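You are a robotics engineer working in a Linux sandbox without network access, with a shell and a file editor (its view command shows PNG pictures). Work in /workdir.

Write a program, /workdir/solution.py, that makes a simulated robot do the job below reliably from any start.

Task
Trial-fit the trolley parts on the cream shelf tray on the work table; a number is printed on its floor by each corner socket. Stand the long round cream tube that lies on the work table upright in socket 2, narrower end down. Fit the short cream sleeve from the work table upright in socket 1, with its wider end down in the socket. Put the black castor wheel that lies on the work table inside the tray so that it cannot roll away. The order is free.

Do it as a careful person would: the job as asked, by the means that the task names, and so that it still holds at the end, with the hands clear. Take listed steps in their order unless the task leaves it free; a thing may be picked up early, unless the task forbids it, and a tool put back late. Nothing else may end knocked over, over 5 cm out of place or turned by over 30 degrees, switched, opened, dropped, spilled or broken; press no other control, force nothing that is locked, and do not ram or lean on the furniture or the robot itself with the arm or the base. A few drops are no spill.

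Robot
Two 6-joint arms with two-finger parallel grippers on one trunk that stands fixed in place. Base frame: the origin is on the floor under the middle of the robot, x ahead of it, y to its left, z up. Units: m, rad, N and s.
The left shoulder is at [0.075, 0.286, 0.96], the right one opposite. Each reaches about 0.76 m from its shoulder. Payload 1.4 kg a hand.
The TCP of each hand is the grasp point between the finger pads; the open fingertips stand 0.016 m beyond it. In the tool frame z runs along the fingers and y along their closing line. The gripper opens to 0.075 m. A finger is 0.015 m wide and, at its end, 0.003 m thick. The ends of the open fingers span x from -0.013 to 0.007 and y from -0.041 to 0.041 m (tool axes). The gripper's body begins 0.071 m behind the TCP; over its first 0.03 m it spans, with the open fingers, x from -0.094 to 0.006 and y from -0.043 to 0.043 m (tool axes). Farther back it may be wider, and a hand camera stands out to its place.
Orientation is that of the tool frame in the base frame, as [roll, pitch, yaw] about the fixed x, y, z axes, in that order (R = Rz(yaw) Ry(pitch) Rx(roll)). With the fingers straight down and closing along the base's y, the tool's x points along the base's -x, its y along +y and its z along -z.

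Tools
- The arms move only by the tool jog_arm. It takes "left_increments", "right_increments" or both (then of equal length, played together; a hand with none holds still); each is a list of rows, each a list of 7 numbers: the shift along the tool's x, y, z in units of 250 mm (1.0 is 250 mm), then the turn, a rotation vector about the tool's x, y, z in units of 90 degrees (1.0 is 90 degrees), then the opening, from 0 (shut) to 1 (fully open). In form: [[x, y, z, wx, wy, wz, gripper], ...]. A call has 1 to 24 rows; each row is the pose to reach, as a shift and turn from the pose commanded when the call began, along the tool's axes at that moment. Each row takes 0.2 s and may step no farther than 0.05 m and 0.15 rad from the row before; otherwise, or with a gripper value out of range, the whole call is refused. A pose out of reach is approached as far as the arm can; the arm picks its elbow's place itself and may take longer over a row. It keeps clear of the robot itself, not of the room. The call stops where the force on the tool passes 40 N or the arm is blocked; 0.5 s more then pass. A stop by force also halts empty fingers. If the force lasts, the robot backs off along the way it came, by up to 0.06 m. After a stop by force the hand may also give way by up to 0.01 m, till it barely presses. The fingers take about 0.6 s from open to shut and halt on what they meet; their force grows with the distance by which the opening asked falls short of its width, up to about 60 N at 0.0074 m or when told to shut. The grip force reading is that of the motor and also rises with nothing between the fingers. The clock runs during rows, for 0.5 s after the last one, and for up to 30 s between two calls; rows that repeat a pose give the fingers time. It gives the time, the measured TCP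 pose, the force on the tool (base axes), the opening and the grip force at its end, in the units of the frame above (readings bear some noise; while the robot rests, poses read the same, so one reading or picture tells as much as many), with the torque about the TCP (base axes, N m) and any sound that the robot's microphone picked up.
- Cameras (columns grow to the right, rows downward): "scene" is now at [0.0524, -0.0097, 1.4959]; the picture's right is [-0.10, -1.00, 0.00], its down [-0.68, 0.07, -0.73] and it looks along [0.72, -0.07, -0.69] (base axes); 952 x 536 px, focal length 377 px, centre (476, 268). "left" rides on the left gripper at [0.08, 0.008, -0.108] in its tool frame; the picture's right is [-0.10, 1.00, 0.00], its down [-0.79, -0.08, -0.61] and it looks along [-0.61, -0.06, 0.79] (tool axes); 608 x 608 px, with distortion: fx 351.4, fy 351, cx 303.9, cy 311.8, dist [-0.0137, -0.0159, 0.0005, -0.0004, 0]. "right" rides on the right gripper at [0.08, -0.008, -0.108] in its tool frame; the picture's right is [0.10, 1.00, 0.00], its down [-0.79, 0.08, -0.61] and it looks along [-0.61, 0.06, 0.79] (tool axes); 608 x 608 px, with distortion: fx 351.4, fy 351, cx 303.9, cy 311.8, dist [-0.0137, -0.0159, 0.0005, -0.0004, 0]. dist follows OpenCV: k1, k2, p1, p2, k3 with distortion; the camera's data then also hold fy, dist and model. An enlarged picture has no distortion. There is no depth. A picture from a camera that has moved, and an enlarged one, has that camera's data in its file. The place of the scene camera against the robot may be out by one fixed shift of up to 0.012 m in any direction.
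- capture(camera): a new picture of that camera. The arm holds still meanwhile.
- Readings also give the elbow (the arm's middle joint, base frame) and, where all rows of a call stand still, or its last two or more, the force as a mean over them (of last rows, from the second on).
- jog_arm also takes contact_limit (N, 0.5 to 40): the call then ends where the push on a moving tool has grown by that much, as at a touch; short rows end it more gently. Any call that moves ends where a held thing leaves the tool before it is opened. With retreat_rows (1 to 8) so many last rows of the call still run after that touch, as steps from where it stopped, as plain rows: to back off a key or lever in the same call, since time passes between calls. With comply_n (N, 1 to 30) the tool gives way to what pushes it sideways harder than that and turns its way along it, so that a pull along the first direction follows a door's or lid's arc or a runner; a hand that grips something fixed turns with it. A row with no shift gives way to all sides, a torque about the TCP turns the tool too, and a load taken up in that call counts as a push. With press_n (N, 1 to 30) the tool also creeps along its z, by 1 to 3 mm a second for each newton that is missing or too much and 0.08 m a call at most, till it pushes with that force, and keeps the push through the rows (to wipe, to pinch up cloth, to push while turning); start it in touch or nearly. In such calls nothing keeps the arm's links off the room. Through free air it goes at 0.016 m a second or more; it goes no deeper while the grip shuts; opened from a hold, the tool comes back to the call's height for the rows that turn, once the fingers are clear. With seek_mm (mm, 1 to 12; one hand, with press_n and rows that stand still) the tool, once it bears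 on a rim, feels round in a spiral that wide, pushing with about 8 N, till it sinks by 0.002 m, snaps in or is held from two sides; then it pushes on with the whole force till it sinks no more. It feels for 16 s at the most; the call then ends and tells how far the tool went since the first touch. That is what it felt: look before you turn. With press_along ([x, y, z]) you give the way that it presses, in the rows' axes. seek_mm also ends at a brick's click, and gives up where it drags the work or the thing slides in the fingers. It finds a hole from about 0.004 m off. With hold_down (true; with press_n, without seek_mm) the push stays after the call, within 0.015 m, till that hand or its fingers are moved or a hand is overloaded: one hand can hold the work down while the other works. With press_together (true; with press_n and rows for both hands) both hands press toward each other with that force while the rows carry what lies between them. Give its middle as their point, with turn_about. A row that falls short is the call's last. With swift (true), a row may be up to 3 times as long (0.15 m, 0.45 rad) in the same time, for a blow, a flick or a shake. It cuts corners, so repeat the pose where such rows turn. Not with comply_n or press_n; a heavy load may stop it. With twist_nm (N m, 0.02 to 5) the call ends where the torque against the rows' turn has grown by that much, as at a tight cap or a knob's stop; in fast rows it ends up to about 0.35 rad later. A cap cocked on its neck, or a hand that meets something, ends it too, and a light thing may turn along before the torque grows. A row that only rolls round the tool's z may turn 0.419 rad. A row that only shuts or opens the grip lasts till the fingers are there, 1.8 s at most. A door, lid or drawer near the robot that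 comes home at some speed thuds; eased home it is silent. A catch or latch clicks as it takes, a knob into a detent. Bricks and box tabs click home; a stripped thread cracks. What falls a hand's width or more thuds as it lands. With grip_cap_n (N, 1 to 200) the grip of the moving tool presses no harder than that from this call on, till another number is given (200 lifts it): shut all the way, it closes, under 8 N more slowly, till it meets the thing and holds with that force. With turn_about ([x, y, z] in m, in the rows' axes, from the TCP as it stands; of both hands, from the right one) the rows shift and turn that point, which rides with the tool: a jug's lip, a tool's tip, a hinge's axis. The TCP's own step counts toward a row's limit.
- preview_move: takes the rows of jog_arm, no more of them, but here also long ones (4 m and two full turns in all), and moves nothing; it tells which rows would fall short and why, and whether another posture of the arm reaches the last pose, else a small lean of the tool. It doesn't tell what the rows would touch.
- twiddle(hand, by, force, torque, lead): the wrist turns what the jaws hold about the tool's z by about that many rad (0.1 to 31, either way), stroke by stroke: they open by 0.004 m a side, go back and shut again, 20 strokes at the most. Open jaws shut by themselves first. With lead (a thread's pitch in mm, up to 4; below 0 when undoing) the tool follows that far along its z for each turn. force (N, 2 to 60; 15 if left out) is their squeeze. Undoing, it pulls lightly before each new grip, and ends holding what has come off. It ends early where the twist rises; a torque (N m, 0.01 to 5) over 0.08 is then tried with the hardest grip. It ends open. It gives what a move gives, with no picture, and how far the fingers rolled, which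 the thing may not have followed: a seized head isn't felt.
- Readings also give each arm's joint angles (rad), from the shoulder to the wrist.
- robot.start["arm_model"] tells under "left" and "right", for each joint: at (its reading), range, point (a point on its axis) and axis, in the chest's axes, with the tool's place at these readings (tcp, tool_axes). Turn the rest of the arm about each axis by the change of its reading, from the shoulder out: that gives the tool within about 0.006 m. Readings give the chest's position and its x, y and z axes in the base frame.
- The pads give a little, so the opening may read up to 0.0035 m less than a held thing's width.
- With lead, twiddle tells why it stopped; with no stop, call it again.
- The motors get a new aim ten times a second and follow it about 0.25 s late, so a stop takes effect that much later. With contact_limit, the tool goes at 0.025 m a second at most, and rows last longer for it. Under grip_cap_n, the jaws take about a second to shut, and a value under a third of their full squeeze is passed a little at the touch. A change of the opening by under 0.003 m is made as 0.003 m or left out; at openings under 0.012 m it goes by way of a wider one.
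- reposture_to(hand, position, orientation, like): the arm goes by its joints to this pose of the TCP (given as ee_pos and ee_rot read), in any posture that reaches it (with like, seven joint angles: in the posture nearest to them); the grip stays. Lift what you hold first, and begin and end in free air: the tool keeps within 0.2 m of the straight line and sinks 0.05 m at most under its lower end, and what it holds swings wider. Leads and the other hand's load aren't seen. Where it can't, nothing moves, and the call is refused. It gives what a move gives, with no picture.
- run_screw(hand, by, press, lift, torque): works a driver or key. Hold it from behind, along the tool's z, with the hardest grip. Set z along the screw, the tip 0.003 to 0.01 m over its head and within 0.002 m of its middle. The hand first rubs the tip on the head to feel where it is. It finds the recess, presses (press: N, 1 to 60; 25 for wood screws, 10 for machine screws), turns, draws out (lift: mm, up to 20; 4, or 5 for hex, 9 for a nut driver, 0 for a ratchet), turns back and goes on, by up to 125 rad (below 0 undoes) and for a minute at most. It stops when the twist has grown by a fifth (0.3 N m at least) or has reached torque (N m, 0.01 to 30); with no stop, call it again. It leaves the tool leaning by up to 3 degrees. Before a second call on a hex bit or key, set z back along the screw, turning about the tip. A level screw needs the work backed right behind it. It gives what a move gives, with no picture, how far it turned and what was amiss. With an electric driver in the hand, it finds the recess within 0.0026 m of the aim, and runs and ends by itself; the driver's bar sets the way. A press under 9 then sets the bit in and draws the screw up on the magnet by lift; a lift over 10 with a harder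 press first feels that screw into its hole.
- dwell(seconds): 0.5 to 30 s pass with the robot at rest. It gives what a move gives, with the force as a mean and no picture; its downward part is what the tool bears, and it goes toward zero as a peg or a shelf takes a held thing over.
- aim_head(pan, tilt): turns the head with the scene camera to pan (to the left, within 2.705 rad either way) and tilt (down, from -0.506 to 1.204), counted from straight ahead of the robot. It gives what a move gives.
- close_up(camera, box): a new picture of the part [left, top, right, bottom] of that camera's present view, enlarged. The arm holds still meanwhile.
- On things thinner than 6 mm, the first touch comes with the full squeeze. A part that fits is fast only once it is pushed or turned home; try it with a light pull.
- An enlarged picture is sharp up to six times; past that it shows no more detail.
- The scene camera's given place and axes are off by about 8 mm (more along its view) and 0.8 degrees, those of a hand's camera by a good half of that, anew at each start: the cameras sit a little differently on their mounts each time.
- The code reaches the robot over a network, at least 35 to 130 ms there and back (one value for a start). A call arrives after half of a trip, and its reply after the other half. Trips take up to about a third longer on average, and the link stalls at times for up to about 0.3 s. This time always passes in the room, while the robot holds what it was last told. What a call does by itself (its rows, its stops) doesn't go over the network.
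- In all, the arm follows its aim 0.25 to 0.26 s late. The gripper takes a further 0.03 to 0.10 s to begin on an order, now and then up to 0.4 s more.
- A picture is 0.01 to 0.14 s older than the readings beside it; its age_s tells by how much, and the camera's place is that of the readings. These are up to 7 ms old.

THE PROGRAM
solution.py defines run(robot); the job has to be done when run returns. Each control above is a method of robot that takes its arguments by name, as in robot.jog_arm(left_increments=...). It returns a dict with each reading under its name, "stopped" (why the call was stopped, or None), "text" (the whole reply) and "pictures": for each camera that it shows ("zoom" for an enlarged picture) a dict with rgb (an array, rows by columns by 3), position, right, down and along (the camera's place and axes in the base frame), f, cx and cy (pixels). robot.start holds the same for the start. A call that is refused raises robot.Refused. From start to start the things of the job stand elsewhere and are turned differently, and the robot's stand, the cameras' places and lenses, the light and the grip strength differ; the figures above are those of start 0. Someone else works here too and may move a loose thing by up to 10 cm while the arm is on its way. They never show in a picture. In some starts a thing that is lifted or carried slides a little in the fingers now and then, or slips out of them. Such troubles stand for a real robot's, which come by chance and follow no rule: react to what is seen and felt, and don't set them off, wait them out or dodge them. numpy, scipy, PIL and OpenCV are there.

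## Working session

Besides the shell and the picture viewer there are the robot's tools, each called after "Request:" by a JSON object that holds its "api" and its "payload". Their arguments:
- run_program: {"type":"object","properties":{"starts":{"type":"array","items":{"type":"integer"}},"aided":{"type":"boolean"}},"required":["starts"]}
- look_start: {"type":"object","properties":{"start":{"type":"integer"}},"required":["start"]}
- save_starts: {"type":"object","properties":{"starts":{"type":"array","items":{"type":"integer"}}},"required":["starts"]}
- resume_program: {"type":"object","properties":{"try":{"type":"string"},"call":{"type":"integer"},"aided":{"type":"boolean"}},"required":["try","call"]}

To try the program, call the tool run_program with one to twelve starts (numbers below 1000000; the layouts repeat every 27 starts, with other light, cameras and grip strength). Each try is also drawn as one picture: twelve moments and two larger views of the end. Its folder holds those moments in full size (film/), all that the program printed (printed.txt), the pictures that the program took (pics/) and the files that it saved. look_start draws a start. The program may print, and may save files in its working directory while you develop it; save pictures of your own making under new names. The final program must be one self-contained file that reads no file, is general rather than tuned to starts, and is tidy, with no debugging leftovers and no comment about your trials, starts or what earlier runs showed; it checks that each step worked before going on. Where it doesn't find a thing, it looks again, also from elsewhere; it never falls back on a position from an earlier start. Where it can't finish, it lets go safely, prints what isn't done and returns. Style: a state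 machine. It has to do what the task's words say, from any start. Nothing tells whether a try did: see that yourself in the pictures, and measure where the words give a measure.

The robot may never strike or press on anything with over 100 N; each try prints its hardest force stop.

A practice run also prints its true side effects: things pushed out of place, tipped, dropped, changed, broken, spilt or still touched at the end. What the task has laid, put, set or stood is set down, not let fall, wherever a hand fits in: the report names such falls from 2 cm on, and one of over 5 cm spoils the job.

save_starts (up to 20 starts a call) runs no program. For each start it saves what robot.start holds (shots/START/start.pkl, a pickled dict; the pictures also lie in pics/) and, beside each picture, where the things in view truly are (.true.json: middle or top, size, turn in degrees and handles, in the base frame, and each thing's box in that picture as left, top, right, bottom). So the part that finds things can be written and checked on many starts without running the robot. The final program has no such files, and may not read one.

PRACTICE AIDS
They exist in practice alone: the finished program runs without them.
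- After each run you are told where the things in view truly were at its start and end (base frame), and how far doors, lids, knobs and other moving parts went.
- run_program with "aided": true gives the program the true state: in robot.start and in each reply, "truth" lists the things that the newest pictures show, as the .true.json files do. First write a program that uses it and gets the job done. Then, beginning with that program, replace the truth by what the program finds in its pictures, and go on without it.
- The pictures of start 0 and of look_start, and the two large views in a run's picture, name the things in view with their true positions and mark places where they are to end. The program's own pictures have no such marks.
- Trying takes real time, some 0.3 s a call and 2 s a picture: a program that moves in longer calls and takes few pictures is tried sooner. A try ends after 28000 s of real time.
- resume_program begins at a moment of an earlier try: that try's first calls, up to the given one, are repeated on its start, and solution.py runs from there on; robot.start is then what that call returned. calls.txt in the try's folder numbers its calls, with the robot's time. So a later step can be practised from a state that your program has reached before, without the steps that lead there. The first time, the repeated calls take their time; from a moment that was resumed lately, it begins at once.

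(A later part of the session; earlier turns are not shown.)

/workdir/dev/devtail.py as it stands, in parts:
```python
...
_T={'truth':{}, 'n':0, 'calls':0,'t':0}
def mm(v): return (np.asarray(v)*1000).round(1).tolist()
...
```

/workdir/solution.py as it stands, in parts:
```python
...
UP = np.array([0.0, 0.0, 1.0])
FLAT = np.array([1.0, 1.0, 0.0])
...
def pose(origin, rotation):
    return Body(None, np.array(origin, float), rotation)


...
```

```bash
cd /workdir && cut -c1-220 runs/008_start12/log.txt | grep -v creep | head -230
```

```text
[0] calib left ([-1.2, -0.9, 6.7], 0.8)
[0] calib right ([5.5, 4.3, -5.4], 0.73)
[0] == SURVEY
[19] tray [628.6, 174.9, 805.0] -8.7 0.87 {1: 0, 2: 1, 3: 2, 4: 3} pulled [0.0, 0.0, 0.0] true [0.635, 0.168, 0.771]
[19]    castor wheel [364.8, 953.5, 792.9] q 0.57 lean 68.1 head -147.8 err [96.8, 1258.5, 3.9] None  
[19]    short sleeve [251.6, 390.9, 787.0] q 0.71 lean 0.3 head 63.1 err [-6.4, 6.9, 0.0] 0  [-176.2, 438.0, -45.0]
[19]    trolley post [445.2, -263.4, 777.9] q 0.78 lean 90.4 head -34.0 err [-6.8, 7.6, 0.9] 90  [-449.7, -71.2, -26.0]
[19] == CHOOSE
[19] move short sleeve left [0.04 0.61 0.   1.  ] [427.8, -47.3, 795.0] True
[19] == PICK
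[23]   sight Round (0.03, [-46.5, 27.5, -9.3], [-0.0, 0.1, 0.0])
[23] == RECOVER
[25] == SURVEY
[79] tray [630.2, 177.2, 805.0] -8.7 0.85 {1: 0, 2: 1, 3: 2, 4: 3} pulled [0.0, 0.0, 0.0] true [0.635, 0.168, 0.771]
[79]    castor wheel [260.2, -294.3, 793.2] q 0.66 lean 30.4 head 31.9 err [-7.8, 10.7, 4.2] None  
[79]    short sleeve [220.1, 315.4, 787.1] q 0.72 lean 0.3 head 44.7 err [-6.9, 6.4, 0.1] 0  [-209.3, 360.3, -44.9]
[79]    trolley post [445.2, -263.3, 778.1] q 0.78 lean 90.4 head -34.0 err [-6.8, 7.7, 1.1] 90  [-451.4, -73.5, -25.8]
[79] == CHOOSE
[79] move castor wheel right [0.   0.26 0.   1.  ] [530.0, 35.0, 803.1] False
[79] == PICK
[83]   sight Round (0.84, [5.3, -10.2, 3.4], [-1.8, 1.6, 0.5])
[83]   off 0.08 [3.2, -7.9, 4.7] [-2.0, 1.8, -0.4]
[85]   sight Round (0.74, [1.5, -0.4, -0.5], [0.4, 0.5, -0.1])
[85]   off 0.035 [1.2, -2.0, 0.9] [0.0, 0.4, -0.1]
[87]   sight Round (0.65, [0.6, 0.2, 0.7], [0.2, -0.4, -0.1])
[87]   off 0 [1.1, -0.3, 0.3] [0.4, -0.2, 0.2]
[90]   held (0.49, [-1.6, -0.3, 0.7], [0.1, -1.3, -0.0]) 0.0507
[90]   held (0.51, [-1.9, -0.3, 0.9], [0.1, -1.6, -0.0]) 0.0507
[90] == SET_DOWN
[93]   held (0.49, [-4.0, -1.4, 1.0], [1.2, -4.3, -0.3]) 0.0507
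[93]   held (0.49, [-4.0, -1.4, 1.0], [1.2, -4.3, -0.3]) 0.0507
[95]   down [1.9, 1.0, 14.3] [-0.8, 0.0, 1.6]
[96]   down [2.4, 1.3, 6.2] [-0.7, 0.9, 2.1]
[97]   down [1.5, 0.3, -4.1] [-2.3, -1.7, 1.7]
[98]   down [4.3, 2.4, -6.6] [-4.8, -2.9, 2.0]
[99]   down [8.1, 5.0, -6.9] [-3.6, -1.7, 4.2]
[99] == RELEASE
[102] == SURVEY
[120] tray [628.3, 174.7, 805.0] -8.7 0.87 {1: 0, 2: 1, 3: 2, 4: 3} pulled [0.0, 0.0, 0.0] true [0.635, 0.168, 0.771]
[120]    castor wheel [363.6, 953.3, 793.0] q 0.55 lean 67.2 head -146.0 err [-216.4, 928.3, -4.0] None  
[120]    short sleeve [220.2, 315.4, 787.2] q 0.7 lean 0.3 head 41.0 err [-6.8, 6.4, 0.2] 0  [-207.3, 362.7, -44.8]
[120]    trolley post [445.1, -263.3, 778.3] q 0.79 lean 90.4 head -34.0 err [-6.9, 7.7, 1.3] 90  [-449.4, -70.8, -25.6]
[120] == CHOOSE
[120] move short sleeve right [0.04 0.79 0.   1.  ] [427.3, -47.4, 795.0] True
[120] == PICK
[125]   sight Round (0.76, [-1.4, 0.9, -10.5], [-1.8, -1.0, 1.8])
[125]   off 0.08 [1.3, -0.7, -7.2] [-2.3, -1.1, 1.5]
[127]   sight Round (0.77, [-0.1, 2.9, -0.9], [-0.1, -0.7, 0.1])
[127]   off 0.035 [3.3, 3.4, -0.5] [-0.5, -0.3, 0.7]
[129]   sight Round (0.75, [-0.0, 1.4, -1.2], [-0.0, 0.2, 0.0])
[129]   off 0 [0.0, 1.5, 0.1] [0.4, 0.4, 0.1]
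[132]   held (0.73, [25.9, -0.5, 25.0], [-0.4, -0.9, 0.4]) 0.03
[132] == FIT
[137]   held (0.82, [25.8, -0.6, 25.0], [0.3, -0.3, -0.2]) 0.03
[137]   sight Tray (0.69, [0.1, -11.2, 5.5], [0.3, 2.2, -0.3])
[137]   miss [-43.2, -12.9, 47.4] [1.8, -2.9, 0.0] skew [2.8, -2.4, -2.0] [2.5, 1.4, 1.4]
[139]   held (0.75, [25.9, -0.7, 25.2], [0.1, 0.8, -0.1]) 0.03
[139]   sight Tray (0.86, [1.5, 2.0, -5.4], [-0.6, -1.8, 0.6])
[139]   miss [5.2, -2.1, 16.0] [-2.1, 1.7, 0.0] skew [3.4, -0.5, -2.5] [-1.1, 0.3, 0.3]
[141]   held (0.76, [25.4, -0.7, 24.6], [-0.0, -2.6, 0.0]) 0.03
[141]   sight Tray (0.8, [-0.0, 0.4, -0.3], [-0.1, 0.1, 0.1])
[141]   miss [-0.6, -2.3, 11.2] [0.4, -1.2, 0.0] skew [3.5, -0.6, -2.6] [3.1, 1.8, -2.1]
[143]   held (0.66, [25.2, -0.7, 24.1], [-0.3, -1.6, 0.2]) 0.03
[143]   sight Tray (0.83, [-0.1, 1.2, -0.0], [-0.0, 0.1, 0.0])
[143]   miss [0.1, -1.5, 16.4] [1.4, -1.9, 0.0] skew [3.5, -0.7, -2.6] [-0.1, -0.3, -2.8]
[145]   held (0.76, [25.9, -0.8, 25.2], [0.3, 4.1, -0.3]) 0.03
[145]   sight Tray (0.85, [0.4, 0.6, 0.2], [0.3, -0.1, -0.2])
[145]   miss [2.8, 0.3, 25.4] [-1.6, 2.8, 0.0] skew [3.3, -0.6, -2.3] [-4.4, -4.1, 0.3]
[147]   held (0.77, [25.4, -0.7, 24.6], [-0.0, -2.7, -0.0]) 0.03
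[147]   sight Tray (0.82, [-0.2, -0.5, -0.3], [-0.1, 0.1, 0.1])
[147]   miss [-1.8, 0.6, 13.6] [0.7, -1.2, 0.0] skew [3.4, -0.7, -2.5] [2.5, 1.1, -0.6]
[149]   held (0.75, [25.2, -0.7, 24.5], [-0.1, -0.6, 0.1]) 0.03
[149]   sight Tray (0.84, [0.3, -0.6, 0.5], [0.0, 0.0, -0.0])
[149]   miss [-1.1, 1.0, 14.3] [1.1, -1.5, 0.0] skew [3.4, -0.8, -2.4] [-3.1, -2.4, 0.9]
[151]   held (0.77, [25.9, -0.8, 25.2], [0.2, 3.3, -0.2]) 0.03
[151]   sight Tray (0.82, [0.1, -1.0, -0.3], [-0.0, -0.0, 0.0])
[151]   miss [1.3, 2.5, 7.7] [-1.6, 2.4, 0.0] skew [3.4, -0.8, -2.5] [-3.4, -1.8, 0.5]
[153]   held (0.71, [24.8, -0.6, 24.4], [-0.3, -4.0, 0.3]) 0.03
[153]   sight Tray (0.81, [-0.5, 0.1, -0.1], [0.2, 1.0, -0.1])
[153]   miss [-1.9, -0.6, 0.5] [2.3, -2.9, 0.0] skew [3.2, -1.8, -2.4] [3.4, 2.4, -1.4]
[155]   held (0.79, [25.7, -0.7, 25.2], [0.2, 3.2, -0.2]) 0.03
[155]   sight Tray (0.83, [0.3, 0.8, -0.1], [0.1, -1.3, -0.1])
[155]   miss [0.7, -0.0, 12.6] [-1.9, 3.2, 0.0] skew [3.1, -0.5, -2.2] [-5.3, -3.0, -0.7]
[157]   held (0.56, [25.2, -0.8, 23.4], [-0.5, -4.8, 0.5]) 0.03
[157]   sight Tray (0.79, [-0.3, 0.3, 0.1], [-0.2, 0.5, 0.2])
[157]   miss [-2.0, -1.7, 4.3] [2.5, -3.2, 0.0] skew [3.3, -0.9, -2.4] [3.3, 2.7, -1.2]
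[159]   held (0.78, [25.7, -0.8, 25.1], [0.5, 4.7, -0.5]) 0.03
[159]   sight Tray (0.82, [0.8, 0.4, -0.3], [0.0, -0.2, -0.0])
[159]   miss [4.0, 1.1, 9.5] [-2.0, 2.7, 0.0] skew [3.3, -0.8, -2.4] [-4.0, -2.3, -0.4]
[161]   held (0.61, [25.2, -0.8, 23.8], [-0.3, -3.9, 0.3]) 0.03
[161]   sight Tray (0.82, [-0.5, 0.5, 0.4], [-0.0, 0.2, 0.0])
[161]   miss [1.4, -1.0, 1.8] [1.8, -3.0, 0.0] skew [3.3, -1.0, -2.4] [-0.2, -0.2, 1.9]
[163]   held (0.77, [25.7, -0.7, 25.1], [0.3, 4.0, -0.3]) 0.03
[163]   sight Tray (0.81, [0.3, 0.3, 0.1], [0.1, -0.1, -0.1])
[163]   miss [0.9, -0.5, 5.8] [-1.9, 2.3, 0.0] skew [3.2, -0.9, -2.3] [-3.0, -1.6, 0.6]
[165]   held (0.56, [22.8, -0.9, 20.8], [0.2, -0.5, -0.2]) 0.03
[165]   sight Tray (0.75, [-0.4, -0.2, -0.1], [-0.1, -0.1, 0.1])
[165]   miss [-1.7, -1.6, 3.0] [-1.0, 0.4, 0.0] skew [3.4, -0.8, -2.4] [3.0, 2.4, -0.3]
[167]   held (0.72, [22.9, -0.6, 25.5], [-0.3, -5.0, 0.3]) 0.03
[167]   sight Tray (0.8, [0.1, -0.7, 0.2], [0.1, 0.1, -0.1])
[167]   miss [0.9, 1.5, -1.1] [2.6, -3.9, 0.0] skew [3.2, -0.9, -2.3] [0.1, -0.3, 0.6]
[168]   in [0.8, 1.9, -5.6] [0.6, 0.3, 2.1]
[169]   in [1.2, 1.9, -14.0] [-0.6, -0.4, 3.0]
[170]   in [3.7, 3.3, -15.9] [-1.6, -1.2, 6.2]
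[171]   held (0.76, [24.4, -0.5, 25.1], [-0.1, 2.5, 0.1]) 0.03
[171] == RELEASE
[174] == SURVEY
[241] tray [631.2, 177.2, 805.0] -8.7 0.81 {1: 0, 2: 1, 3: 2, 4: 3} pulled [0.0, 0.0, 0.0] true [0.637, 0.17, 0.771]
[241]    castor wheel NOT FOUND {'name': 'castor wheel', 'centre': [0.593, 0.021, 0.797], 'moves': 'turns', 'axis': [0.82, -0.57, 0.0], 'pivot': [0.583, 0.028, 0.797], 'now': 58.7, 'shut_open': [0.0, 360.0]}
[241]    short sleeve [430.3, -44.5, 813.3] q 0.7 lean 0.7 head -3.9 err [-5.7, 6.5, -1.7] 1 DONE [-0.1, 0.4, -18.7]
[241]    trolley post [445.1, -263.3, 778.2] q 0.79 lean 90.4 head -34.0 err [-6.9, 7.7, 1.2] 90  [-452.2, -73.3, -25.6]
[241] == CHOOSE
[241] move long tube right [0.06 1.22 0.   1.  ] [756.3, -95.0, 795.0] True
[241] == PICK
[245]   sight Round (0.92, [-8.4, -4.0, -4.9], [-0.6, 0.1, 1.5])
[245]   off 0.08 [-7.5, 0.3, -5.1] [-1.4, 0.4, 1.4]
[247]   sight Round (0.9, [-0.6, 2.7, -0.1], [-0.0, -0.1, 0.1])
[247]   off 0.035 [0.1, 0.9, 1.5] [0.3, 0.8, 0.3]
[249]   sight Round (0.87, [0.0, 2.1, 0.2], [0.1, -0.1, -0.2])
[249]   off 0 [-1.6, 0.2, 1.2] [0.1, -0.3, -0.2]
[252]   held (0.88, [48.1, -0.8, 22.1], [0.0, 0.2, -0.1]) 0.034
[252] == FIT
[256]   held (0.84, [48.3, -0.8, 21.7], [0.0, 0.5, -0.1]) 0.034
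[256]   sight Tray (0.88, [-2.8, -9.7, 2.9], [-0.0, -0.4, 0.0])
[256]   miss [-41.9, -2.5, 39.0] [-0.6, 0.5, 0.0] skew [3.8, -0.4, -3.8] [1.4, -0.4, 2.0]
[258]   held (0.89, [48.3, -0.9, 21.7], [0.0, 0.1, -0.1]) 0.034
[258]   sight Tray (0.8, [-0.8, -1.3, -0.0], [-0.0, -0.1, 0.1])
[258]   miss [-2.4, 2.9, 15.2] [-0.6, 0.1, 0.0] skew [3.9, -0.2, -3.9] [-9.1, -2.4, -0.1]
[260]   held (0.83, [48.4, -0.9, 21.7], [0.0, 0.1, -0.0]) 0.034
[260]   sight Tray (0.75, [-0.4, 0.1, 0.5], [0.0, 0.0, -0.1])
[260]   miss [-1.6, -0.7, 5.2] [-0.3, 0.7, 0.0] skew [3.8, -0.3, -3.9] [-8.2, -2.0, 0.3]
[262]   held (0.85, [48.3, -0.8, 21.8], [0.0, 0.1, 0.0]) 0.034
[262]   sight Tray (0.69, [0.3, 0.1, 0.0], [-0.1, -0.0, 0.2])
[262]   miss [3.1, 1.0, 10.7] [0.3, -0.7, 0.0] skew [3.9, -0.2, -4.0] [0.2, 0.1, 1.6]
[264]   held (0.77, [51.6, -1.0, 22.0], [0.1, 1.4, -0.3]) 0.034
[264]   sight Tray (0.77, [0.1, 0.5, -0.3], [0.0, 0.5, -0.1])
[264]   miss [0.4, -0.1, -0.5] [-0.3, 0.5, 0.0] skew [3.8, -0.8, -3.9] [-0.2, 0.0, 1.3]
[265]   in [0.0, 0.1, -11.7] [-0.3, 0.0, 1.1]
[266]   in [-0.6, -0.1, -18.3] [-2.5, -0.4, 2.0]
[267]   in [1.9, 0.1, -19.1] [-6.4, -1.9, 3.1]
[268]   held (0.93, [51.7, -1.1, 21.7], [0.0, 0.5, -0.1]) 0.034
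[268] == RELEASE
[271] == SURVEY
[372] tray [632.5, 177.2, 805.0] -8.5 0.72 {1: 0, 2: 1, 3: 2, 4: 3} pulled [0.0, 0.0, 0.0] true [0.638, 0.17, 0.771]
[372]    castor wheel NOT FOUND {'name': 'castor wheel', 'centre': [0.575, 0.034, 0.797], 'moves': 'turns', 'axis': [0.83, -0.57, 0.0], 'pivot': [0.585, 0.028, 0.797], 'now': 37.4, 'shut_open': [0.0, 360.0]}
[372]    short sleeve [432.0, -45.4, 814.3] q 0.67 lean 0.6 head 12.5 err [-6.0, 6.6, -0.7] 1 DONE [-0.8, 0.4, -17.7]
[372]    trolley post [747.5, -97.1, 956.9] q 0.56 lean 1.7 head -114.3 err [-8.5, 7.9, -2.1] 3  [-9.4, 1.7, -18.1]
[372] == CHOOSE
[372] move long tube right [0.06 1.22 0.   1.  ] [758.9, -94.3, 795.0] True
[372] == PICK
[376]   sight Round (0.58, [-2.8, -17.6, 6.5], [0.5, -1.1, -1.4])
[376]   off 0.08 [-3.4, -16.7, 8.1] [0.4, -2.0, -1.6]
[380]   sight Round (0.84, [-3.4, -1.7, 3.4], [0.0, -1.3, -0.0])
[380]   off 0.035 [-4.1, -1.6, 1.9] [0.1, -1.6, 0.0]
[383]   sight Round (0.74, [-2.1, 5.9, 1.3], [-0.1, 0.2, 0.2])
[383]   off 0 [-3.1, 6.5, 1.7] [-0.2, 0.1, 0.4]
[385]   sight Round (0.67, [0.3, 0.5, -0.7], [-0.0, 0.2, 0.1])
[385]   off 0 [1.9, 0.8, -1.3] [0.3, 0.4, 0.1]
[388]   held (0.87, [50.4, -0.4, 15.7], [-0.0, -0.8, 0.1]) 0.034
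[388] == FIT
[393]   held (0.86, [50.4, -0.4, 15.7], [0.0, 0.4, -0.1]) 0.034
[393]   sight Tray (0.88, [2.3, -8.2, -6.4], [-0.5, 1.4, 1.3])
[393]   miss [-36.1, 0.7, 39.2] [-1.1, -1.4, 0.0] skew [3.8, -0.2, -4.0] [-3.3, -0.3, 0.1]
[395]   held (0.86, [50.4, -0.4, 15.7], [-0.0, -0.3, 0.1]) 0.034
[395]   sight Tray (0.8, [-1.0, -0.6, 0.4], [0.0, -0.0, -0.1])
[395]   miss [-1.6, 1.0, 14.4] [-0.2, -0.2, 0.0] skew [3.8, -0.1, -3.9] [-9.4, -2.0, 0.4]
[397]   held (0.85, [50.4, -0.5, 15.7], [0.0, 0.1, -0.0]) 0.034
[397]   sight Tray (0.78, [0.2, -0.0, 0.0], [-0.0, 0.1, 0.0])
[397]   miss [0.7, 0.4, 8.1] [0.0, 0.1, -0.0] skew [3.8, -0.3, -3.9] [-16.6, -4.9, 1.2]
[399]   held (0.88, [50.5, -0.5, 15.7], [0.0, 0.2, -0.0]) 0.034
[399]   sight Tray (0.78, [-0.7, 0.2, -0.3], [0.0, -0.0, -0.1])
[399]   miss [-0.1, 0.2, 3.2] [0.0, 0.2, -0.0] skew [3.8, -0.3, -3.8] [9.3, 1.9, -1.5]
[400]   in [0.3, 0.3, -10.0] [0.6, 0.7, 1.2]
[401]   in [-0.0, 0.7, -15.8] [-7.7, -1.9, 2.0]
[402]   in [2.4, 1.2, -16.3] [-6.4, -1.4, 2.4]
[403]   held (0.79, [54.8, -0.4, 17.1], [0.0, 0.1, -0.0]) 0.0337
[403] == RELEASE
[406] == SURVEY
[480] tray [630.4, 176.9, 805.0] -8.9 0.73 {1: 0, 2: 1, 3: 2, 4: 3} pulled [0.0, 0.0, 0.0] true [0.636, 0.17, 0.771]
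[480]    castor wheel NOT FOUND {'name': 'castor wheel', 'centre': [0.572, 0.035, 0.797], 'moves': 'turns', 'axis': [0.82, -0.57, 0.0], 'pivot': [0.582, 0.028, 0.797], 'now': 37.4, 'shut_open': [0.0, 360.0]}
[480]    short sleeve [445.0, -44.3, 776.5] q 0.69 lean 88.3 head -12.0 err [11.0, 6.7, -38.5] 2  [-10.1, 5.9, -29.3]
[480]    trolley post [747.3, -97.1, 959.5] q 0.8 lean 2.7 head -168.7 err [-6.7, 6.9, -0.5] 3 DONE [0.4, 0.1, -15.3]
[480] == CHOOSE
[480] == FINISH
```

```bash
cd /workdir && cat dev/x6.py; ls runs/008_start12 runs/007_start30 runs/007_start30/pics; cat runs/008_start12/printed.txt; cat /tmp/mont.py
```

```text
def _run(robot):
    job=Job(robot); rng=np.random.default_rng(1)
    other=job.arms[0]; other.travel(other.linkage.rest,job.obstacles())
    arm=job.arms[1]; L=arm.linkage
    def q(): return np.delete(arm.readings['right_joint angles'],2)
    def exc(target,kind):
        start=arm.reading
        if kind=='plain': return arm.glide(target,0.006)
        if kind=='vert': top=target.moved(0.015*UP)
        else:
            q0=L.solve(target.origin,target.rotation)[0]; q1=L.solve(target.origin+0.012*UP,target.rotation)[0]
            d=q1-q0; d=d+np.where(d>=0,1,-1)*np.array([.003,.008,.012,.012,.012,.012])
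            top=pose(*L.forward(q0+d)[:2])
        st=top.inside(target); tv=turn_vector(st.rotation)
        arm.follow([top,top]+[pose(k*st.origin,turn_by(k*tv)).carried_by(target) for k in (.7,.45,.25,.1,0,0)])
    for r,tilt in ((0.72,70),(0.38,66),(0.55,45)):
        P=pose(L.base*FLAT+Rz0(0.3)@[r,0,0.93],pointing(0.3,np.radians(tilt)))
        arm.travel(P,job.obstacles()); arm.settle(P)
        for kind in ('plain','vert','joint'):
            exc(P,kind); E=[];A=[];D=[]
            for i in range(8):
                t=pose(arm.reading.origin+rng.normal(0,0.0015,3),turn_by(rng.normal(0,0.005,3))@P.rotation)
                exc(t,kind); E.append(arm.reading.origin-t.origin); A.append(turn_vector(arm.reading.rotation@t.rotation.T))
                if i%4==3:
                    a=arm.reading; arm.shift(-0.008*UP,0.003); D.append(mm(arm.reading.origin-a.origin)); exc(P,kind)
            log(r,kind,'rms',mm(np.sqrt(np.mean(np.square(E),0))),deg(np.sqrt(np.mean(np.square(A),0))),'descent',D)
        out=[]
        for j in range(6):
            q0=L.solve(arm.reading.origin,arm.reading.rotation)[0]; e=np.eye(6)[j]; qs=[]
            for k in (0.06,-0.12,0.12):
                qa=L.solve(arm.reading.origin,arm.reading.rotation)[0]
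                arm.follow([pose(*L.forward(qa+k*e*f)[:2]) for f in (.25,.5,.7,.85,.95,1,1)]); qs.append((k-(L.solve(arm.reading.origin,arm.reading.rotation)[0]-qa)[j]))
            out.append(round(float(qs[2]-qs[1])/2*1000,1)); arm.settle(P)
        log(r,'lost motion mrad',out)
def Rz0(a): return turn_about(2,a)
runs/007_start30:
calls.txt
film
film.png
pics
printed.txt
solution.py
truth.json

runs/007_start30/pics:
000_left.json
000_left.png
000_right.json
000_right.png
000_scene.json
000_scene.png
009_scene.json
009_scene.png
010_zoom.json
010_zoom.png
011_zoom.json
011_zoom.png
012_zoom.json
012_zoom.png
013_zoom.json
013_zoom.png
014_zoom.json
014_zoom.png
015_zoom.json
015_zoom.png
016_zoom.json
016_zoom.png
017_zoom.json
017_zoom.png

runs/008_start12:
calls.txt
film
film.png
log.txt
pics
printed.txt
snap
solution.py
pick: the short sleeve isn't where it was seen
Not done: castor wheel, short sleeve.
import sys, cv2, numpy as np
out=sys.argv[1]; cols=int(sys.argv[2]); sc=float(sys.argv[3]); fs=sys.argv[4:]
ims=[cv2.imread(f) for f in fs]
ims=[cv2.resize(i,None,fx=sc,fy=sc,interpolation=cv2.INTER_AREA if sc<1 else cv2.INTER_CUBIC) for i in ims]
h=max(i.shape[0] for i in ims); w=max(i.shape[1] for i in ims)
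rows=(len(ims)+cols-1)//cols
M=np.zeros((rows*h,cols*w,3),np.uint8)
for k,i in enumerate(ims):
    cv2.putText(i,fs[k][-30:],(3,14),0,0.45,(0,255,255),1)
    M[(k//cols)*h:(k//cols)*h+i.shape[0],(k%cols)*w:(k%cols)*w+i.shape[1]]=i
cv2.imwrite(out,M)
```

View /workdir/start0/pics/000_scene.png

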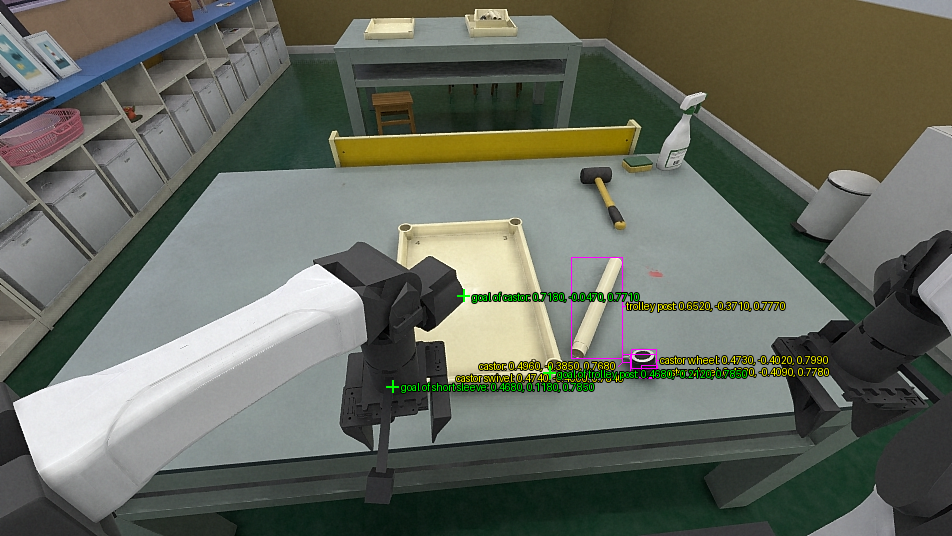

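```bash
cd /workdir && sed -n '165,175p;262,272p' runs/008_start12/calls.txt | cut -c1-200; cat > dev/x7.py <<'EOF'
def _run(robot):
    r=robot.start
    def tool(r):
        return pose(r['right_ee_pos'],Rotation.from_euler('xyz',r['right_ee_rot']).as_matrix())
    def show(tag,r):
        robot.capture(camera='right'); robot.capture(camera='scene')
        T=_T['truth']
        print(tag,mm(r['right_ee_pos']),r['right_contact_force'],r['stopped'] if 'stopped' in r else '',[(k,T[k].get('centre'),T[k].get('tilt')) for k in T if k in('short sleeve','trolley post')])
    show('start',r)
    for f in (8,15,30):
        down=tool(r).rotation.T@-UP
        r=robot.jog_arm(right_increments=[[0,0,0,0,0,0,0]]*12,press_n=f,press_along=down.tolist())
        show(f,r); print(r['text'][-300:] if f==30 else '')
    r=robot.jog_arm(right_increments=[[0,0,0,0,0,0,.8]]*2)
    show('open',r)
EOF
cd dev && cat src/*.py devtail.py x7.py > ../solution.py
```

```text
165 214.5 s capture
166 215.6 s jog_arm
167 215.7 s capture
168 217.4 s jog_arm
169 218.8 s jog_arm
170 220.2 s jog_arm
171 220.3 s capture
172 221.6 s jog_arm
173 221.7 s capture
174 223.9 s jog_arm
175 229.4 s jog_arm
262 300.4 s capture
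263 301.8 s jog_arm
264 301.9 s capture
265 303.6 s jog_arm
266 305.0 s jog_arm
267 306.4 s jog_arm
268 306.5 s capture
269 307.6 s jog_arm
270 307.7 s capture
271 309.9 s jog_arm
272 315.3 s jog_arm
```

Request:
{"api": "resume_program", "payload": {"try": "008_start12", "call": 266, "aided": true}}

```text
start 12: the program ran to its end; ended at 316 s after 14 calls; force stops 0; side effects: none; picture: runs/010_start12/film.png
truly, at the start (base frame, m): trolley post middle [0.452, -0.271, 0.777], turned -124.0 degrees; shelf tray socket number 2 top [0.76, -0.104, 0.785], turned -9.0 degrees; castor middle [0.296, -0.285, 0.768], turned 140.0 degrees; shelf tray top [0.635, 0.168, 0.771], turned -9.0 degrees; short sleeve middle [0.258, 0.384, 0.787], turned -43.0 degrees; shelf tray socket number 1 top [0.434, -0.054, 0.785], turned -9.0 degrees; castor wheel middle [0.273, -0.302, 0.799], turned to 57.9 degrees (shut 0.0, open 360.0); castor wheel middle [0.263, -0.309, 0.778], turned to 58.6 degrees (shut 0.0, open 360.0); castor swivel middle [0.274, -0.3, 0.784], turned to -8.3 degrees (shut 0.0, open 360.0); shelf tray middle [0.635, 0.168, 0.783], turned -9.0 degrees
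truly, at the end (base frame, m): trolley post middle [0.776, -0.099, 0.959], turned 6.0 degrees; shelf tray socket number 2 top [0.793, -0.093, 0.785], turned -5.0 degrees; shelf tray top [0.652, 0.172, 0.771], turned -5.0 degrees; short sleeve middle [0.463, -0.06, 0.815], turned -112.0 degrees; shelf tray socket number 1 top [0.464, -0.061, 0.785], turned -5.0 degrees; castor wheel middle [0.617, 0.02, 0.797], turned to 58.7 degrees (shut 0.0, open 360.0); castor swivel middle [0.611, 0.035, 0.793], turned to -8.8 degrees (shut 0.0, open 360.0); castor wheel middle [0.596, 0.033, 0.797], turned to 37.4 degrees (shut 0.0, open 360.0); shelf tray middle [0.652, 0.172, 0.783], turned -5.0 degrees; rubber mallet middle [0.91, -0.45, 0.789], turned -2.0 degrees
truly, parts that move: castor wheel turns from 0 (shut) to 360 (open) degrees: 57.9 at the start, 57.9 to 58.6 on the way, 57.9 at the end; castor swivel turns from 0 (shut) to 360 (open) degrees: -8.3 at the start, -8.8 to -8.2 on the way, -8.8 at the end; castor wheel turns from 0 (shut) to 360 (open) degrees: 60.5 at the start, 57.9 to 60.5 on the way, 57.9 at the end; castor wheel turns from 0 (shut) to 360 (open) degrees: 60.4 at the start, 57.9 to 60.4 on the way, 57.9 at the end; castor wheel turns from 0 (shut) to 360 (open) degrees: 60.4 at the start, 57.9 to 60.4 on the way, 57.9 at the end; castor wheel turns from 0 (shut) to 360 (open) degrees: 60.4 at the start, 57.9 to 60.4 on the way, 57.9 at the end; castor wheel turns from 0 (shut) to 360 (open) degrees: 60.4 at the start, 57.9 to 60.4 on the way, 57.9 at the end; castor wheel turns from 0 (shut) to 360 (open) degrees: 60.4 at the start, 57.9 to 60.4 on the way, 57.9 at the end
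start [758.0, -105.0, 844.5] [-1.8, -0.4, 2.2] None [('trolley post', [0.761, -0.103, 0.96], 0), ('short sleeve', [0.436, -0.051, 0.815], 1)]
8 [769.0, -101.8, 840.5] [-8.2, -2.4, 5.4] None [('trolley post', [0.763, -0.102, 0.957], 5), ('short sleeve', [0.45, -0.056, 0.815], 1)]

15 [778.8, -98.8, 837.4] [-10.0, -2.9, 13.1] None [('trolley post', [0.772, -0.1, 0.957], 6), ('short sleeve', [0.458, -0.059, 0.815], 2)]

30 [784.3, -97.8, 836.5] [-12.2, -2.5, 26.6] None [('trolley post', [0.776, -0.099, 0.959], 6), ('short sleeve', [0.463, -0.06, 0.815], 4)]
int angles: [0.248, 1.443, 0.0, 0.667, -0.375, 1.482, 0.082]
right_elbow: [0.333, -0.2309, 0.9928]
right joints allow a turn about the tool's z of: [1.92, -2.094]
chest position: [-0.0008, 0.0, 0.9597]
chest axes: [[1.0, 0.0, 0.0009], [0.0, 1.0, 0.0], [-0.0009, 0.0, 1.0]]
head pan, tilt: [0.0, 1.15]
open [787.8, -96.9, 843.0] [-9.6, -2.7, 24.6] None [('trolley post', [0.776, -0.099, 0.959], 6), ('short sleeve', [0.463, -0.06, 0.815], 4)]
```

```bash
cd /workdir && ls runs/008_start12/pics | grep -v json | tr '\n' ' ' | cut -c1-1500; python - <<'EOF'
import json
d=json.load(open('/workdir/shots/0/pics/000_scene.true.json')) 
for t in (d if isinstance(d,list) else d.get('things',d)):
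    if any(k in str(t.get('name')) for k in ('post','sleeve','socket','tray','castor')): print(t)
EOF
```

```text
000_left.png 000_right.png 000_scene.png 010_scene.png 011_zoom.png 012_zoom.png 013_zoom.png 014_zoom.png 015_zoom.png 016_zoom.png 017_zoom.png 018_zoom.png 019_zoom.png 020_zoom.png 021_zoom.png 023_zoom.png 029_left.png 039_scene.png 040_zoom.png 041_zoom.png 042_zoom.png 043_zoom.png 044_zoom.png 045_zoom.png 046_zoom.png 047_zoom.png 048_zoom.png 049_zoom.png 050_zoom.png 051_zoom.png 052_zoom.png 053_zoom.png 056_scene.png 057_zoom.png 058_zoom.png 059_zoom.png 060_zoom.png 061_zoom.png 062_zoom.png 063_zoom.png 064_zoom.png 065_zoom.png 066_zoom.png 067_zoom.png 068_zoom.png 069_zoom.png 070_zoom.png 071_zoom.png 072_zoom.png 073_zoom.png 076_scene.png 077_zoom.png 078_zoom.png 079_zoom.png 080_zoom.png 081_zoom.png 082_zoom.png 083_zoom.png 084_zoom.png 085_zoom.png 086_zoom.png 087_zoom.png 088_zoom.png 089_zoom.png 090_zoom.png 096_right.png 098_right.png 100_right.png 104_right.png 108_right.png 118_right.png 126_scene.png 127_zoom.png 128_zoom.png 129_zoom.png 130_zoom.png 131_zoom.png 132_zoom.png 133_zoom.png 134_zoom.png 135_zoom.png 136_zoom.png 137_zoom.png 138_zoom.png 139_zoom.png 146_right.png 148_right.png 150_right.png 154_right.png 160_right.png 162_right.png 164_right.png 167_right.png 169_right.png 171_right.png 173_right.png 175_right.png 177_right.png 179_right.png 181_right.png 184_right.png 186_right.png 188_right.png 190_right.png 192_right.png 196_right.png 199_right.png 206_scene.png 207_zoom.png 208_zoom.png 209_zoom.png 210_zoom.png 211_zoom
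{'name': 'trolley post', 'centre': [0.652, -0.371, 0.777], 'size': [0.035, 0.035, 0.34], 'yaw': -124.0, 'tilt': 90, 'foot_top_z': [0.757, 0.797], 'box': [571, 257, 622, 358]}
{'name': 'shelf tray socket number 2', 'top': [0.468, -0.212, 0.785], 'size': [0.034, 0.034], 'yaw': -90.0}
{'name': 'castor', 'centre': [0.496, -0.385, 0.768], 'size': [0.018, 0.018, 0.02], 'yaw': 140.0, 'tilt': 117, 'foot_top_z': [0.753, 0.783], 'box': [622, 354, 631, 362]}
{'name': 'shelf tray', 'top': [0.718, -0.047, 0.771], 'size': [0.29, 0.456], 'yaw': -90.0}
{'name': 'shelf tray socket number 1', 'top': [0.468, 0.118, 0.785], 'size': [0.034, 0.034], 'yaw': -90.0}
{'name': 'castor wheel', 'centre': [0.473, -0.402, 0.799], 'moves': 'turns', 'axis': [0.42, 0.27, 0.87], 'pivot': [0.468, -0.405, 0.789], 'now': 57.9, 'shut_open': [0.0, 360.0], 'box': [631, 349, 656, 368]}
{'name': 'castor wheel', 'centre': [0.463, -0.409, 0.778], 'moves': 'turns', 'axis': [0.42, 0.27, 0.87], 'pivot': [0.468, -0.405, 0.789], 'now': 58.6, 'shut_open': [0.0, 360.0], 'box': [641, 365, 657, 378]}
{'name': 'castor swivel', 'centre': [0.474, -0.4, 0.784], 'moves': 'turns', 'axis': [0.44, 0.77, -0.46], 'pivot': [0.492, -0.392, 0.773], 'now': -8.3, 'shut_open': [0.0, 360.0], 'box': [630, 354, 656, 377]}
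```

```bash
cd /workdir && python - <<'EOF'
import cv2,numpy as np
ims=[]
for n,box in ((160,None),(162,None)):
    im=cv2.imread(f'runs/008_start12/pics/{n}_right.png'); ims.append(im)
cv2.imwrite('/tmp/a.png',np.hstack(ims))
EOF
ls runs/00[3-6]*/pics | grep zoom.png | tr '\n' ' '
```

```text
006_zoom.png 007_zoom.png 008_zoom.png 009_zoom.png 010_zoom.png 013_zoom.png 017_zoom.png 022_zoom.png 025_zoom.png 048_zoom.png 043_zoom.png 045_zoom.png 043_zoom.png 045_zoom.png 077_zoom.png 079_zoom.png 006_zoom.png 007_zoom.png 008_zoom.png 009_zoom.png 
```

View /tmp/a.png

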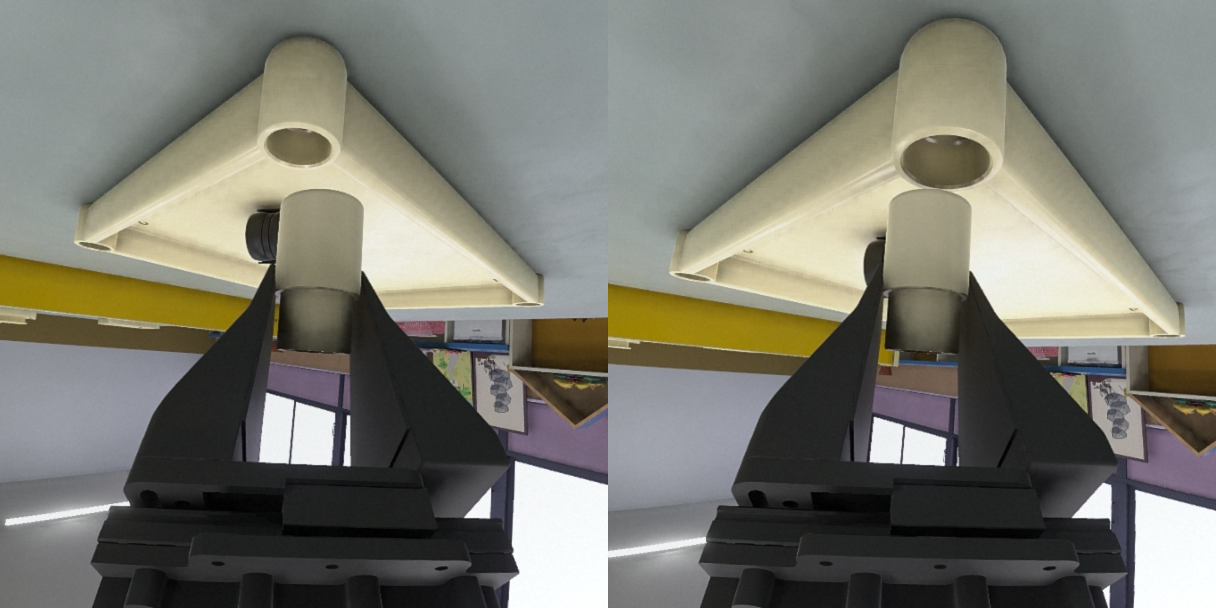

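```bash
cd /workdir && python /tmp/mont.py /tmp/a.png 5 0.4 $(ls runs/00[3-6]*/pics/*zoom.png)
```

```text
(no output)
```

View /tmp/a.png

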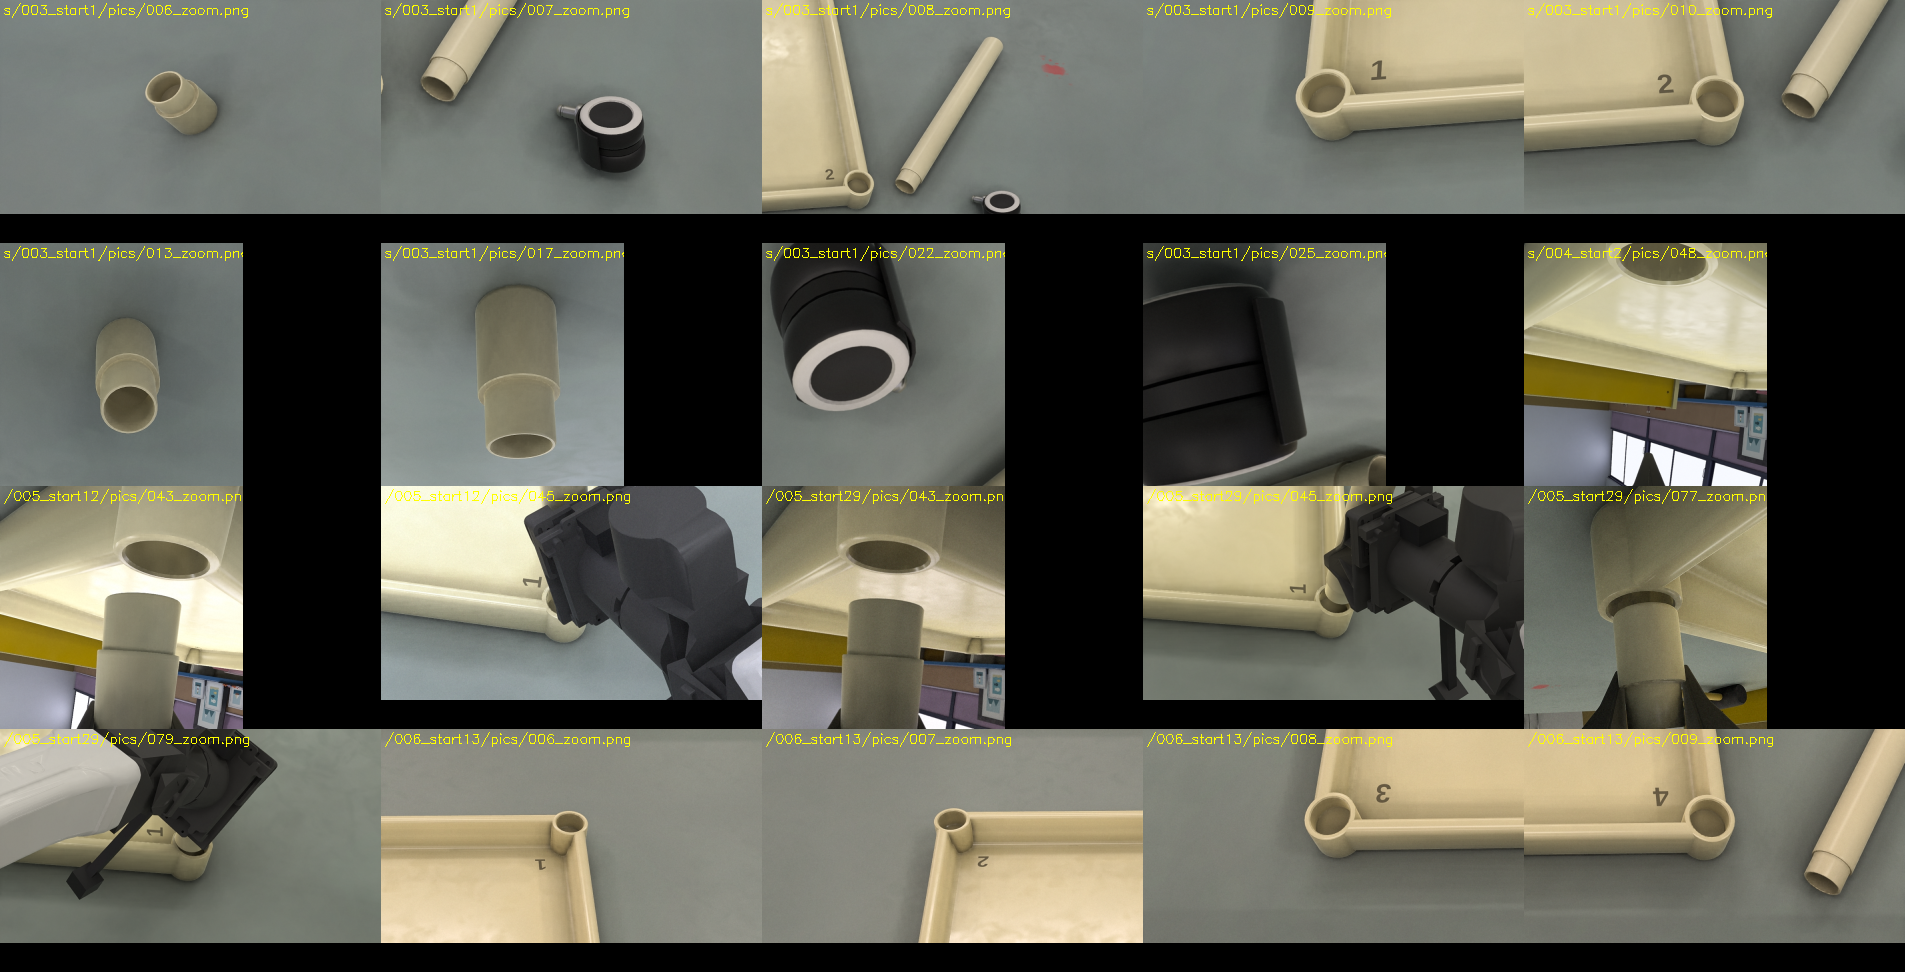

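```bash
cd /workdir && python - <<'EOF'
import cv2,numpy as np
def crop(f,x,y,h):
    im=cv2.imread(f)[y-h:y+h,x-h:x+h].astype(np.float32)
    im=(im-im.min())/(im.max()-im.min())*255
    return cv2.resize(im.astype(np.uint8),(560,560),interpolation=cv2.INTER_CUBIC)
cv2.imwrite('/tmp/a.png',np.hstack([crop('runs/003_start1/pics/009_zoom.png',460,235,75),crop('runs/003_start1/pics/010_zoom.png',482,248,75),crop('runs/008_start12/pics/162_right.png',338,160,60)]))
EOF
```

```text
(no output)
```

View /tmp/a.png

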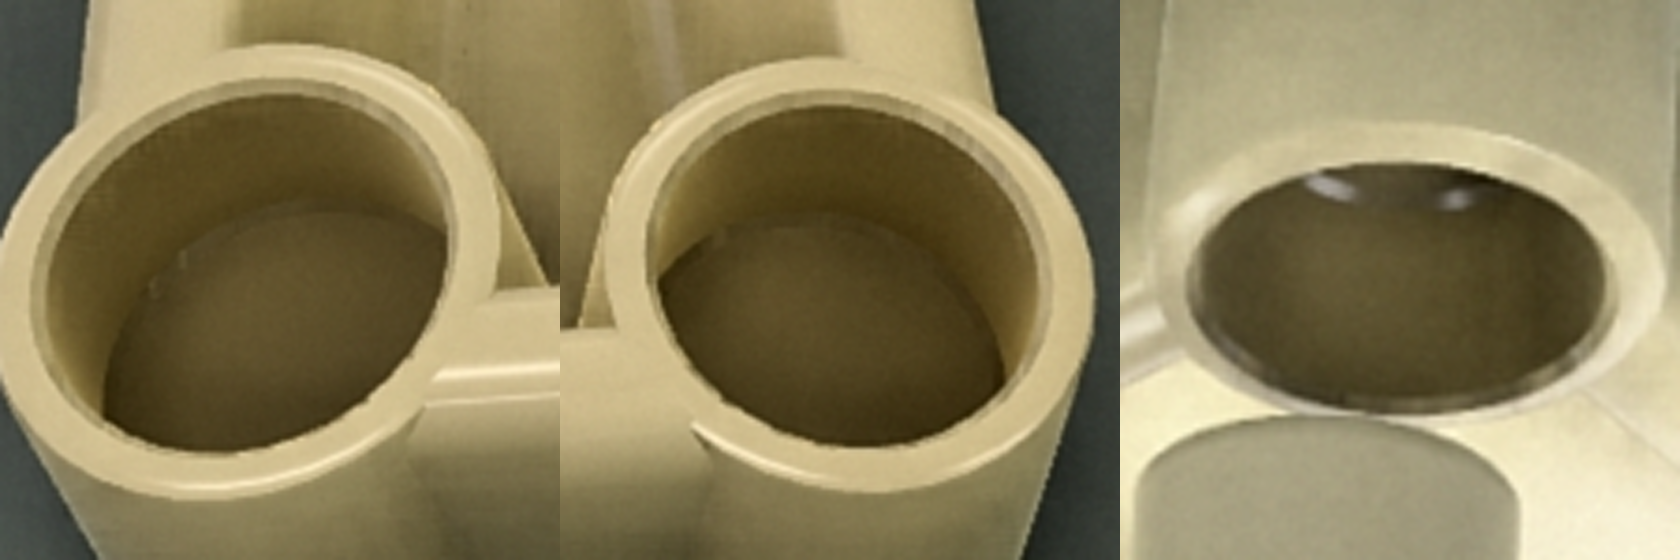

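```bash
cd /workdir && cat > dev/x7.py <<'EOF'
def _run(robot):
    r=robot.start
    def tool(r):
        return pose(r['right_ee_pos'],Rotation.from_euler('xyz',r['right_ee_rot']).as_matrix())
    def show(tag,r):
        robot.capture(camera='right'); robot.capture(camera='scene')
        T=_T['truth']
        print(tag,mm(r['right_ee_pos']),r['right_contact_force'],r['stopped'] if 'stopped' in r else '',[(k,T[k].get('centre'),T[k].get('tilt')) for k in T if k in('short sleeve',)], [l for l in r.get('text','').split('\n') if 'sound' in l or 'click' in l])
    show('start',r)
    p0=tool(r)
    for d in (0.01,0.02,0.03,0.04,0.05,0.06,0.07):
        t=tool(r); e=(p0.origin-t.origin)*FLAT-d*UP
        v=t.rotation.T@e/.25
        r=robot.jog_arm(right_increments=[[*(v*k).tolist(),0,0,0,0] for k in (.25,.5,.75,1,1,1)])
        show(d,r)
    r=robot.jog_arm(right_increments=[[0,0,0,0,0,0,.8]]*2)
    show('open',r)
EOF
cd dev && cat src/*.py devtail.py x7.py > ../solution.py
```

```text
(no output)
```

Request:
{"api": "resume_program", "payload": {"try": "008_start12", "call": 169, "aided": true}}

```text
start 12: the program ran to its end; ended at 233 s after 26 calls; force stops 3, the hardest at 56 N; side effects: none; picture: runs/011_start12/film.png
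truly, at the start (base frame, m): trolley post middle [0.452, -0.271, 0.777], turned -124.0 degrees; shelf tray socket number 2 top [0.76, -0.104, 0.785], turned -9.0 degrees; castor middle [0.296, -0.285, 0.768], turned 140.0 degrees; shelf tray top [0.635, 0.168, 0.771], turned -9.0 degrees; short sleeve middle [0.258, 0.384, 0.787], turned -43.0 degrees; shelf tray socket number 1 top [0.434, -0.054, 0.785], turned -9.0 degrees; castor wheel middle [0.273, -0.302, 0.799], turned to 57.9 degrees (shut 0.0, open 360.0); castor wheel middle [0.263, -0.309, 0.778], turned to 58.6 degrees (shut 0.0, open 360.0); castor swivel middle [0.274, -0.3, 0.784], turned to -8.3 degrees (shut 0.0, open 360.0); shelf tray middle [0.635, 0.168, 0.783], turned -9.0 degrees
truly, at the end (base frame, m): trolley post middle [0.452, -0.271, 0.777], turned -124.0 degrees; shelf tray socket number 2 top [0.775, -0.098, 0.785], turned -10.0 degrees; shelf tray top [0.655, 0.177, 0.771], turned -10.0 degrees; short sleeve middle [0.449, -0.042, 0.811], turned -117.0 degrees; shelf tray socket number 1 top [0.449, -0.042, 0.785], turned -10.0 degrees; castor wheel middle [0.595, 0.044, 0.797], turned to 52.9 degrees (shut 0.0, open 360.0); castor wheel middle [0.612, 0.028, 0.797], turned to 91.8 degrees (shut 0.0, open 360.0); castor swivel middle [0.61, 0.043, 0.793], turned to -8.9 degrees (shut 0.0, open 360.0); shelf tray middle [0.655, 0.177, 0.783], turned -10.0 degrees
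truly, parts that move: castor wheel turns from 0 (shut) to 360 (open) degrees: 57.9 at the start, 57.9 to 58.6 on the way, 57.9 at the end; castor swivel turns from 0 (shut) to 360 (open) degrees: -8.3 at the start, -8.9 to -8.2 on the way, -8.9 at the end; castor wheel turns from 0 (shut) to 360 (open) degrees: 60.5 at the start, 57.9 to 60.5 on the way, 57.9 at the end; castor wheel turns from 0 (shut) to 360 (open) degrees: 60.4 at the start, 57.9 to 60.4 on the way, 57.9 at the end; castor wheel turns from 0 (shut) to 360 (open) degrees: 60.4 at the start, 57.9 to 60.4 on the way, 57.9 at the end; castor wheel turns from 0 (shut) to 360 (open) degrees: 60.4 at the start, 57.9 to 60.4 on the way, 57.9 at the end; castor wheel turns from 0 (shut) to 360 (open) degrees: 60.4 at the start, 57.9 to 60.4 on the way, 57.9 at the end; castor wheel turns from 0 (shut) to 360 (open) degrees: 60.4 at the start, 57.9 to 60.4 on the way, 57.9 at the end
start [431.5, -52.0, 825.6] [0.7, 0.1, 2.2] None [('short sleeve', [0.434, -0.053, 0.816], 1)] []
0.01 [436.8, -49.3, 824.3] [-2.0, -1.4, 6.1] None [('short sleeve', [0.439, -0.05, 0.815], 1)] []
0.02 [444.2, -43.1, 821.9] [-1.1, -1.8, 10.0] None [('short sleeve', [0.448, -0.044, 0.814], 3)] []
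0.03 [449.2, -40.5, 817.4] [-1.5, -0.8, 12.0] None [('short sleeve', [0.454, -0.04, 0.811], 0)] []
0.04 [448.2, -41.3, 813.5] [-4.1, -3.1, 18.0] None [('short sleeve', [0.455, -0.039, 0.811], 0)] []
0.05 [449.4, -39.7, 818.6] [0.3, 0.2, 2.7] stopped in row 5 (right hand): the force on the tool passed its limit at 40 N (the readings are from after the stop); the commanded pose is now the measured one [('short sleeve', [0.455, -0.038, 0.812], 0)] []
0.06 [446.7, -42.2, 824.9] [-1.6, 0.2, 2.6] stopped in row 4 (right hand): the force on the tool passed its limit at 56 N (the readings are from after the stop); the commanded pose is now the measured one [('short sleeve', [0.451, -0.04, 0.818], 1)] []
0.07 [445.1, -43.1, 828.6] [0.0, 0.4, 0.7] stopped in row 3 (right hand): the force on the tool passed its limit at 46 N (the readings are from after the stop); the commanded pose is now the measured one [('short sleeve', [0.45, -0.041, 0.822], 1)] []
open [445.3, -43.1, 828.7] [-0.9, -0.2, 2.9] None [('short sleeve', [0.449, -0.042, 0.811], 0)] []
```

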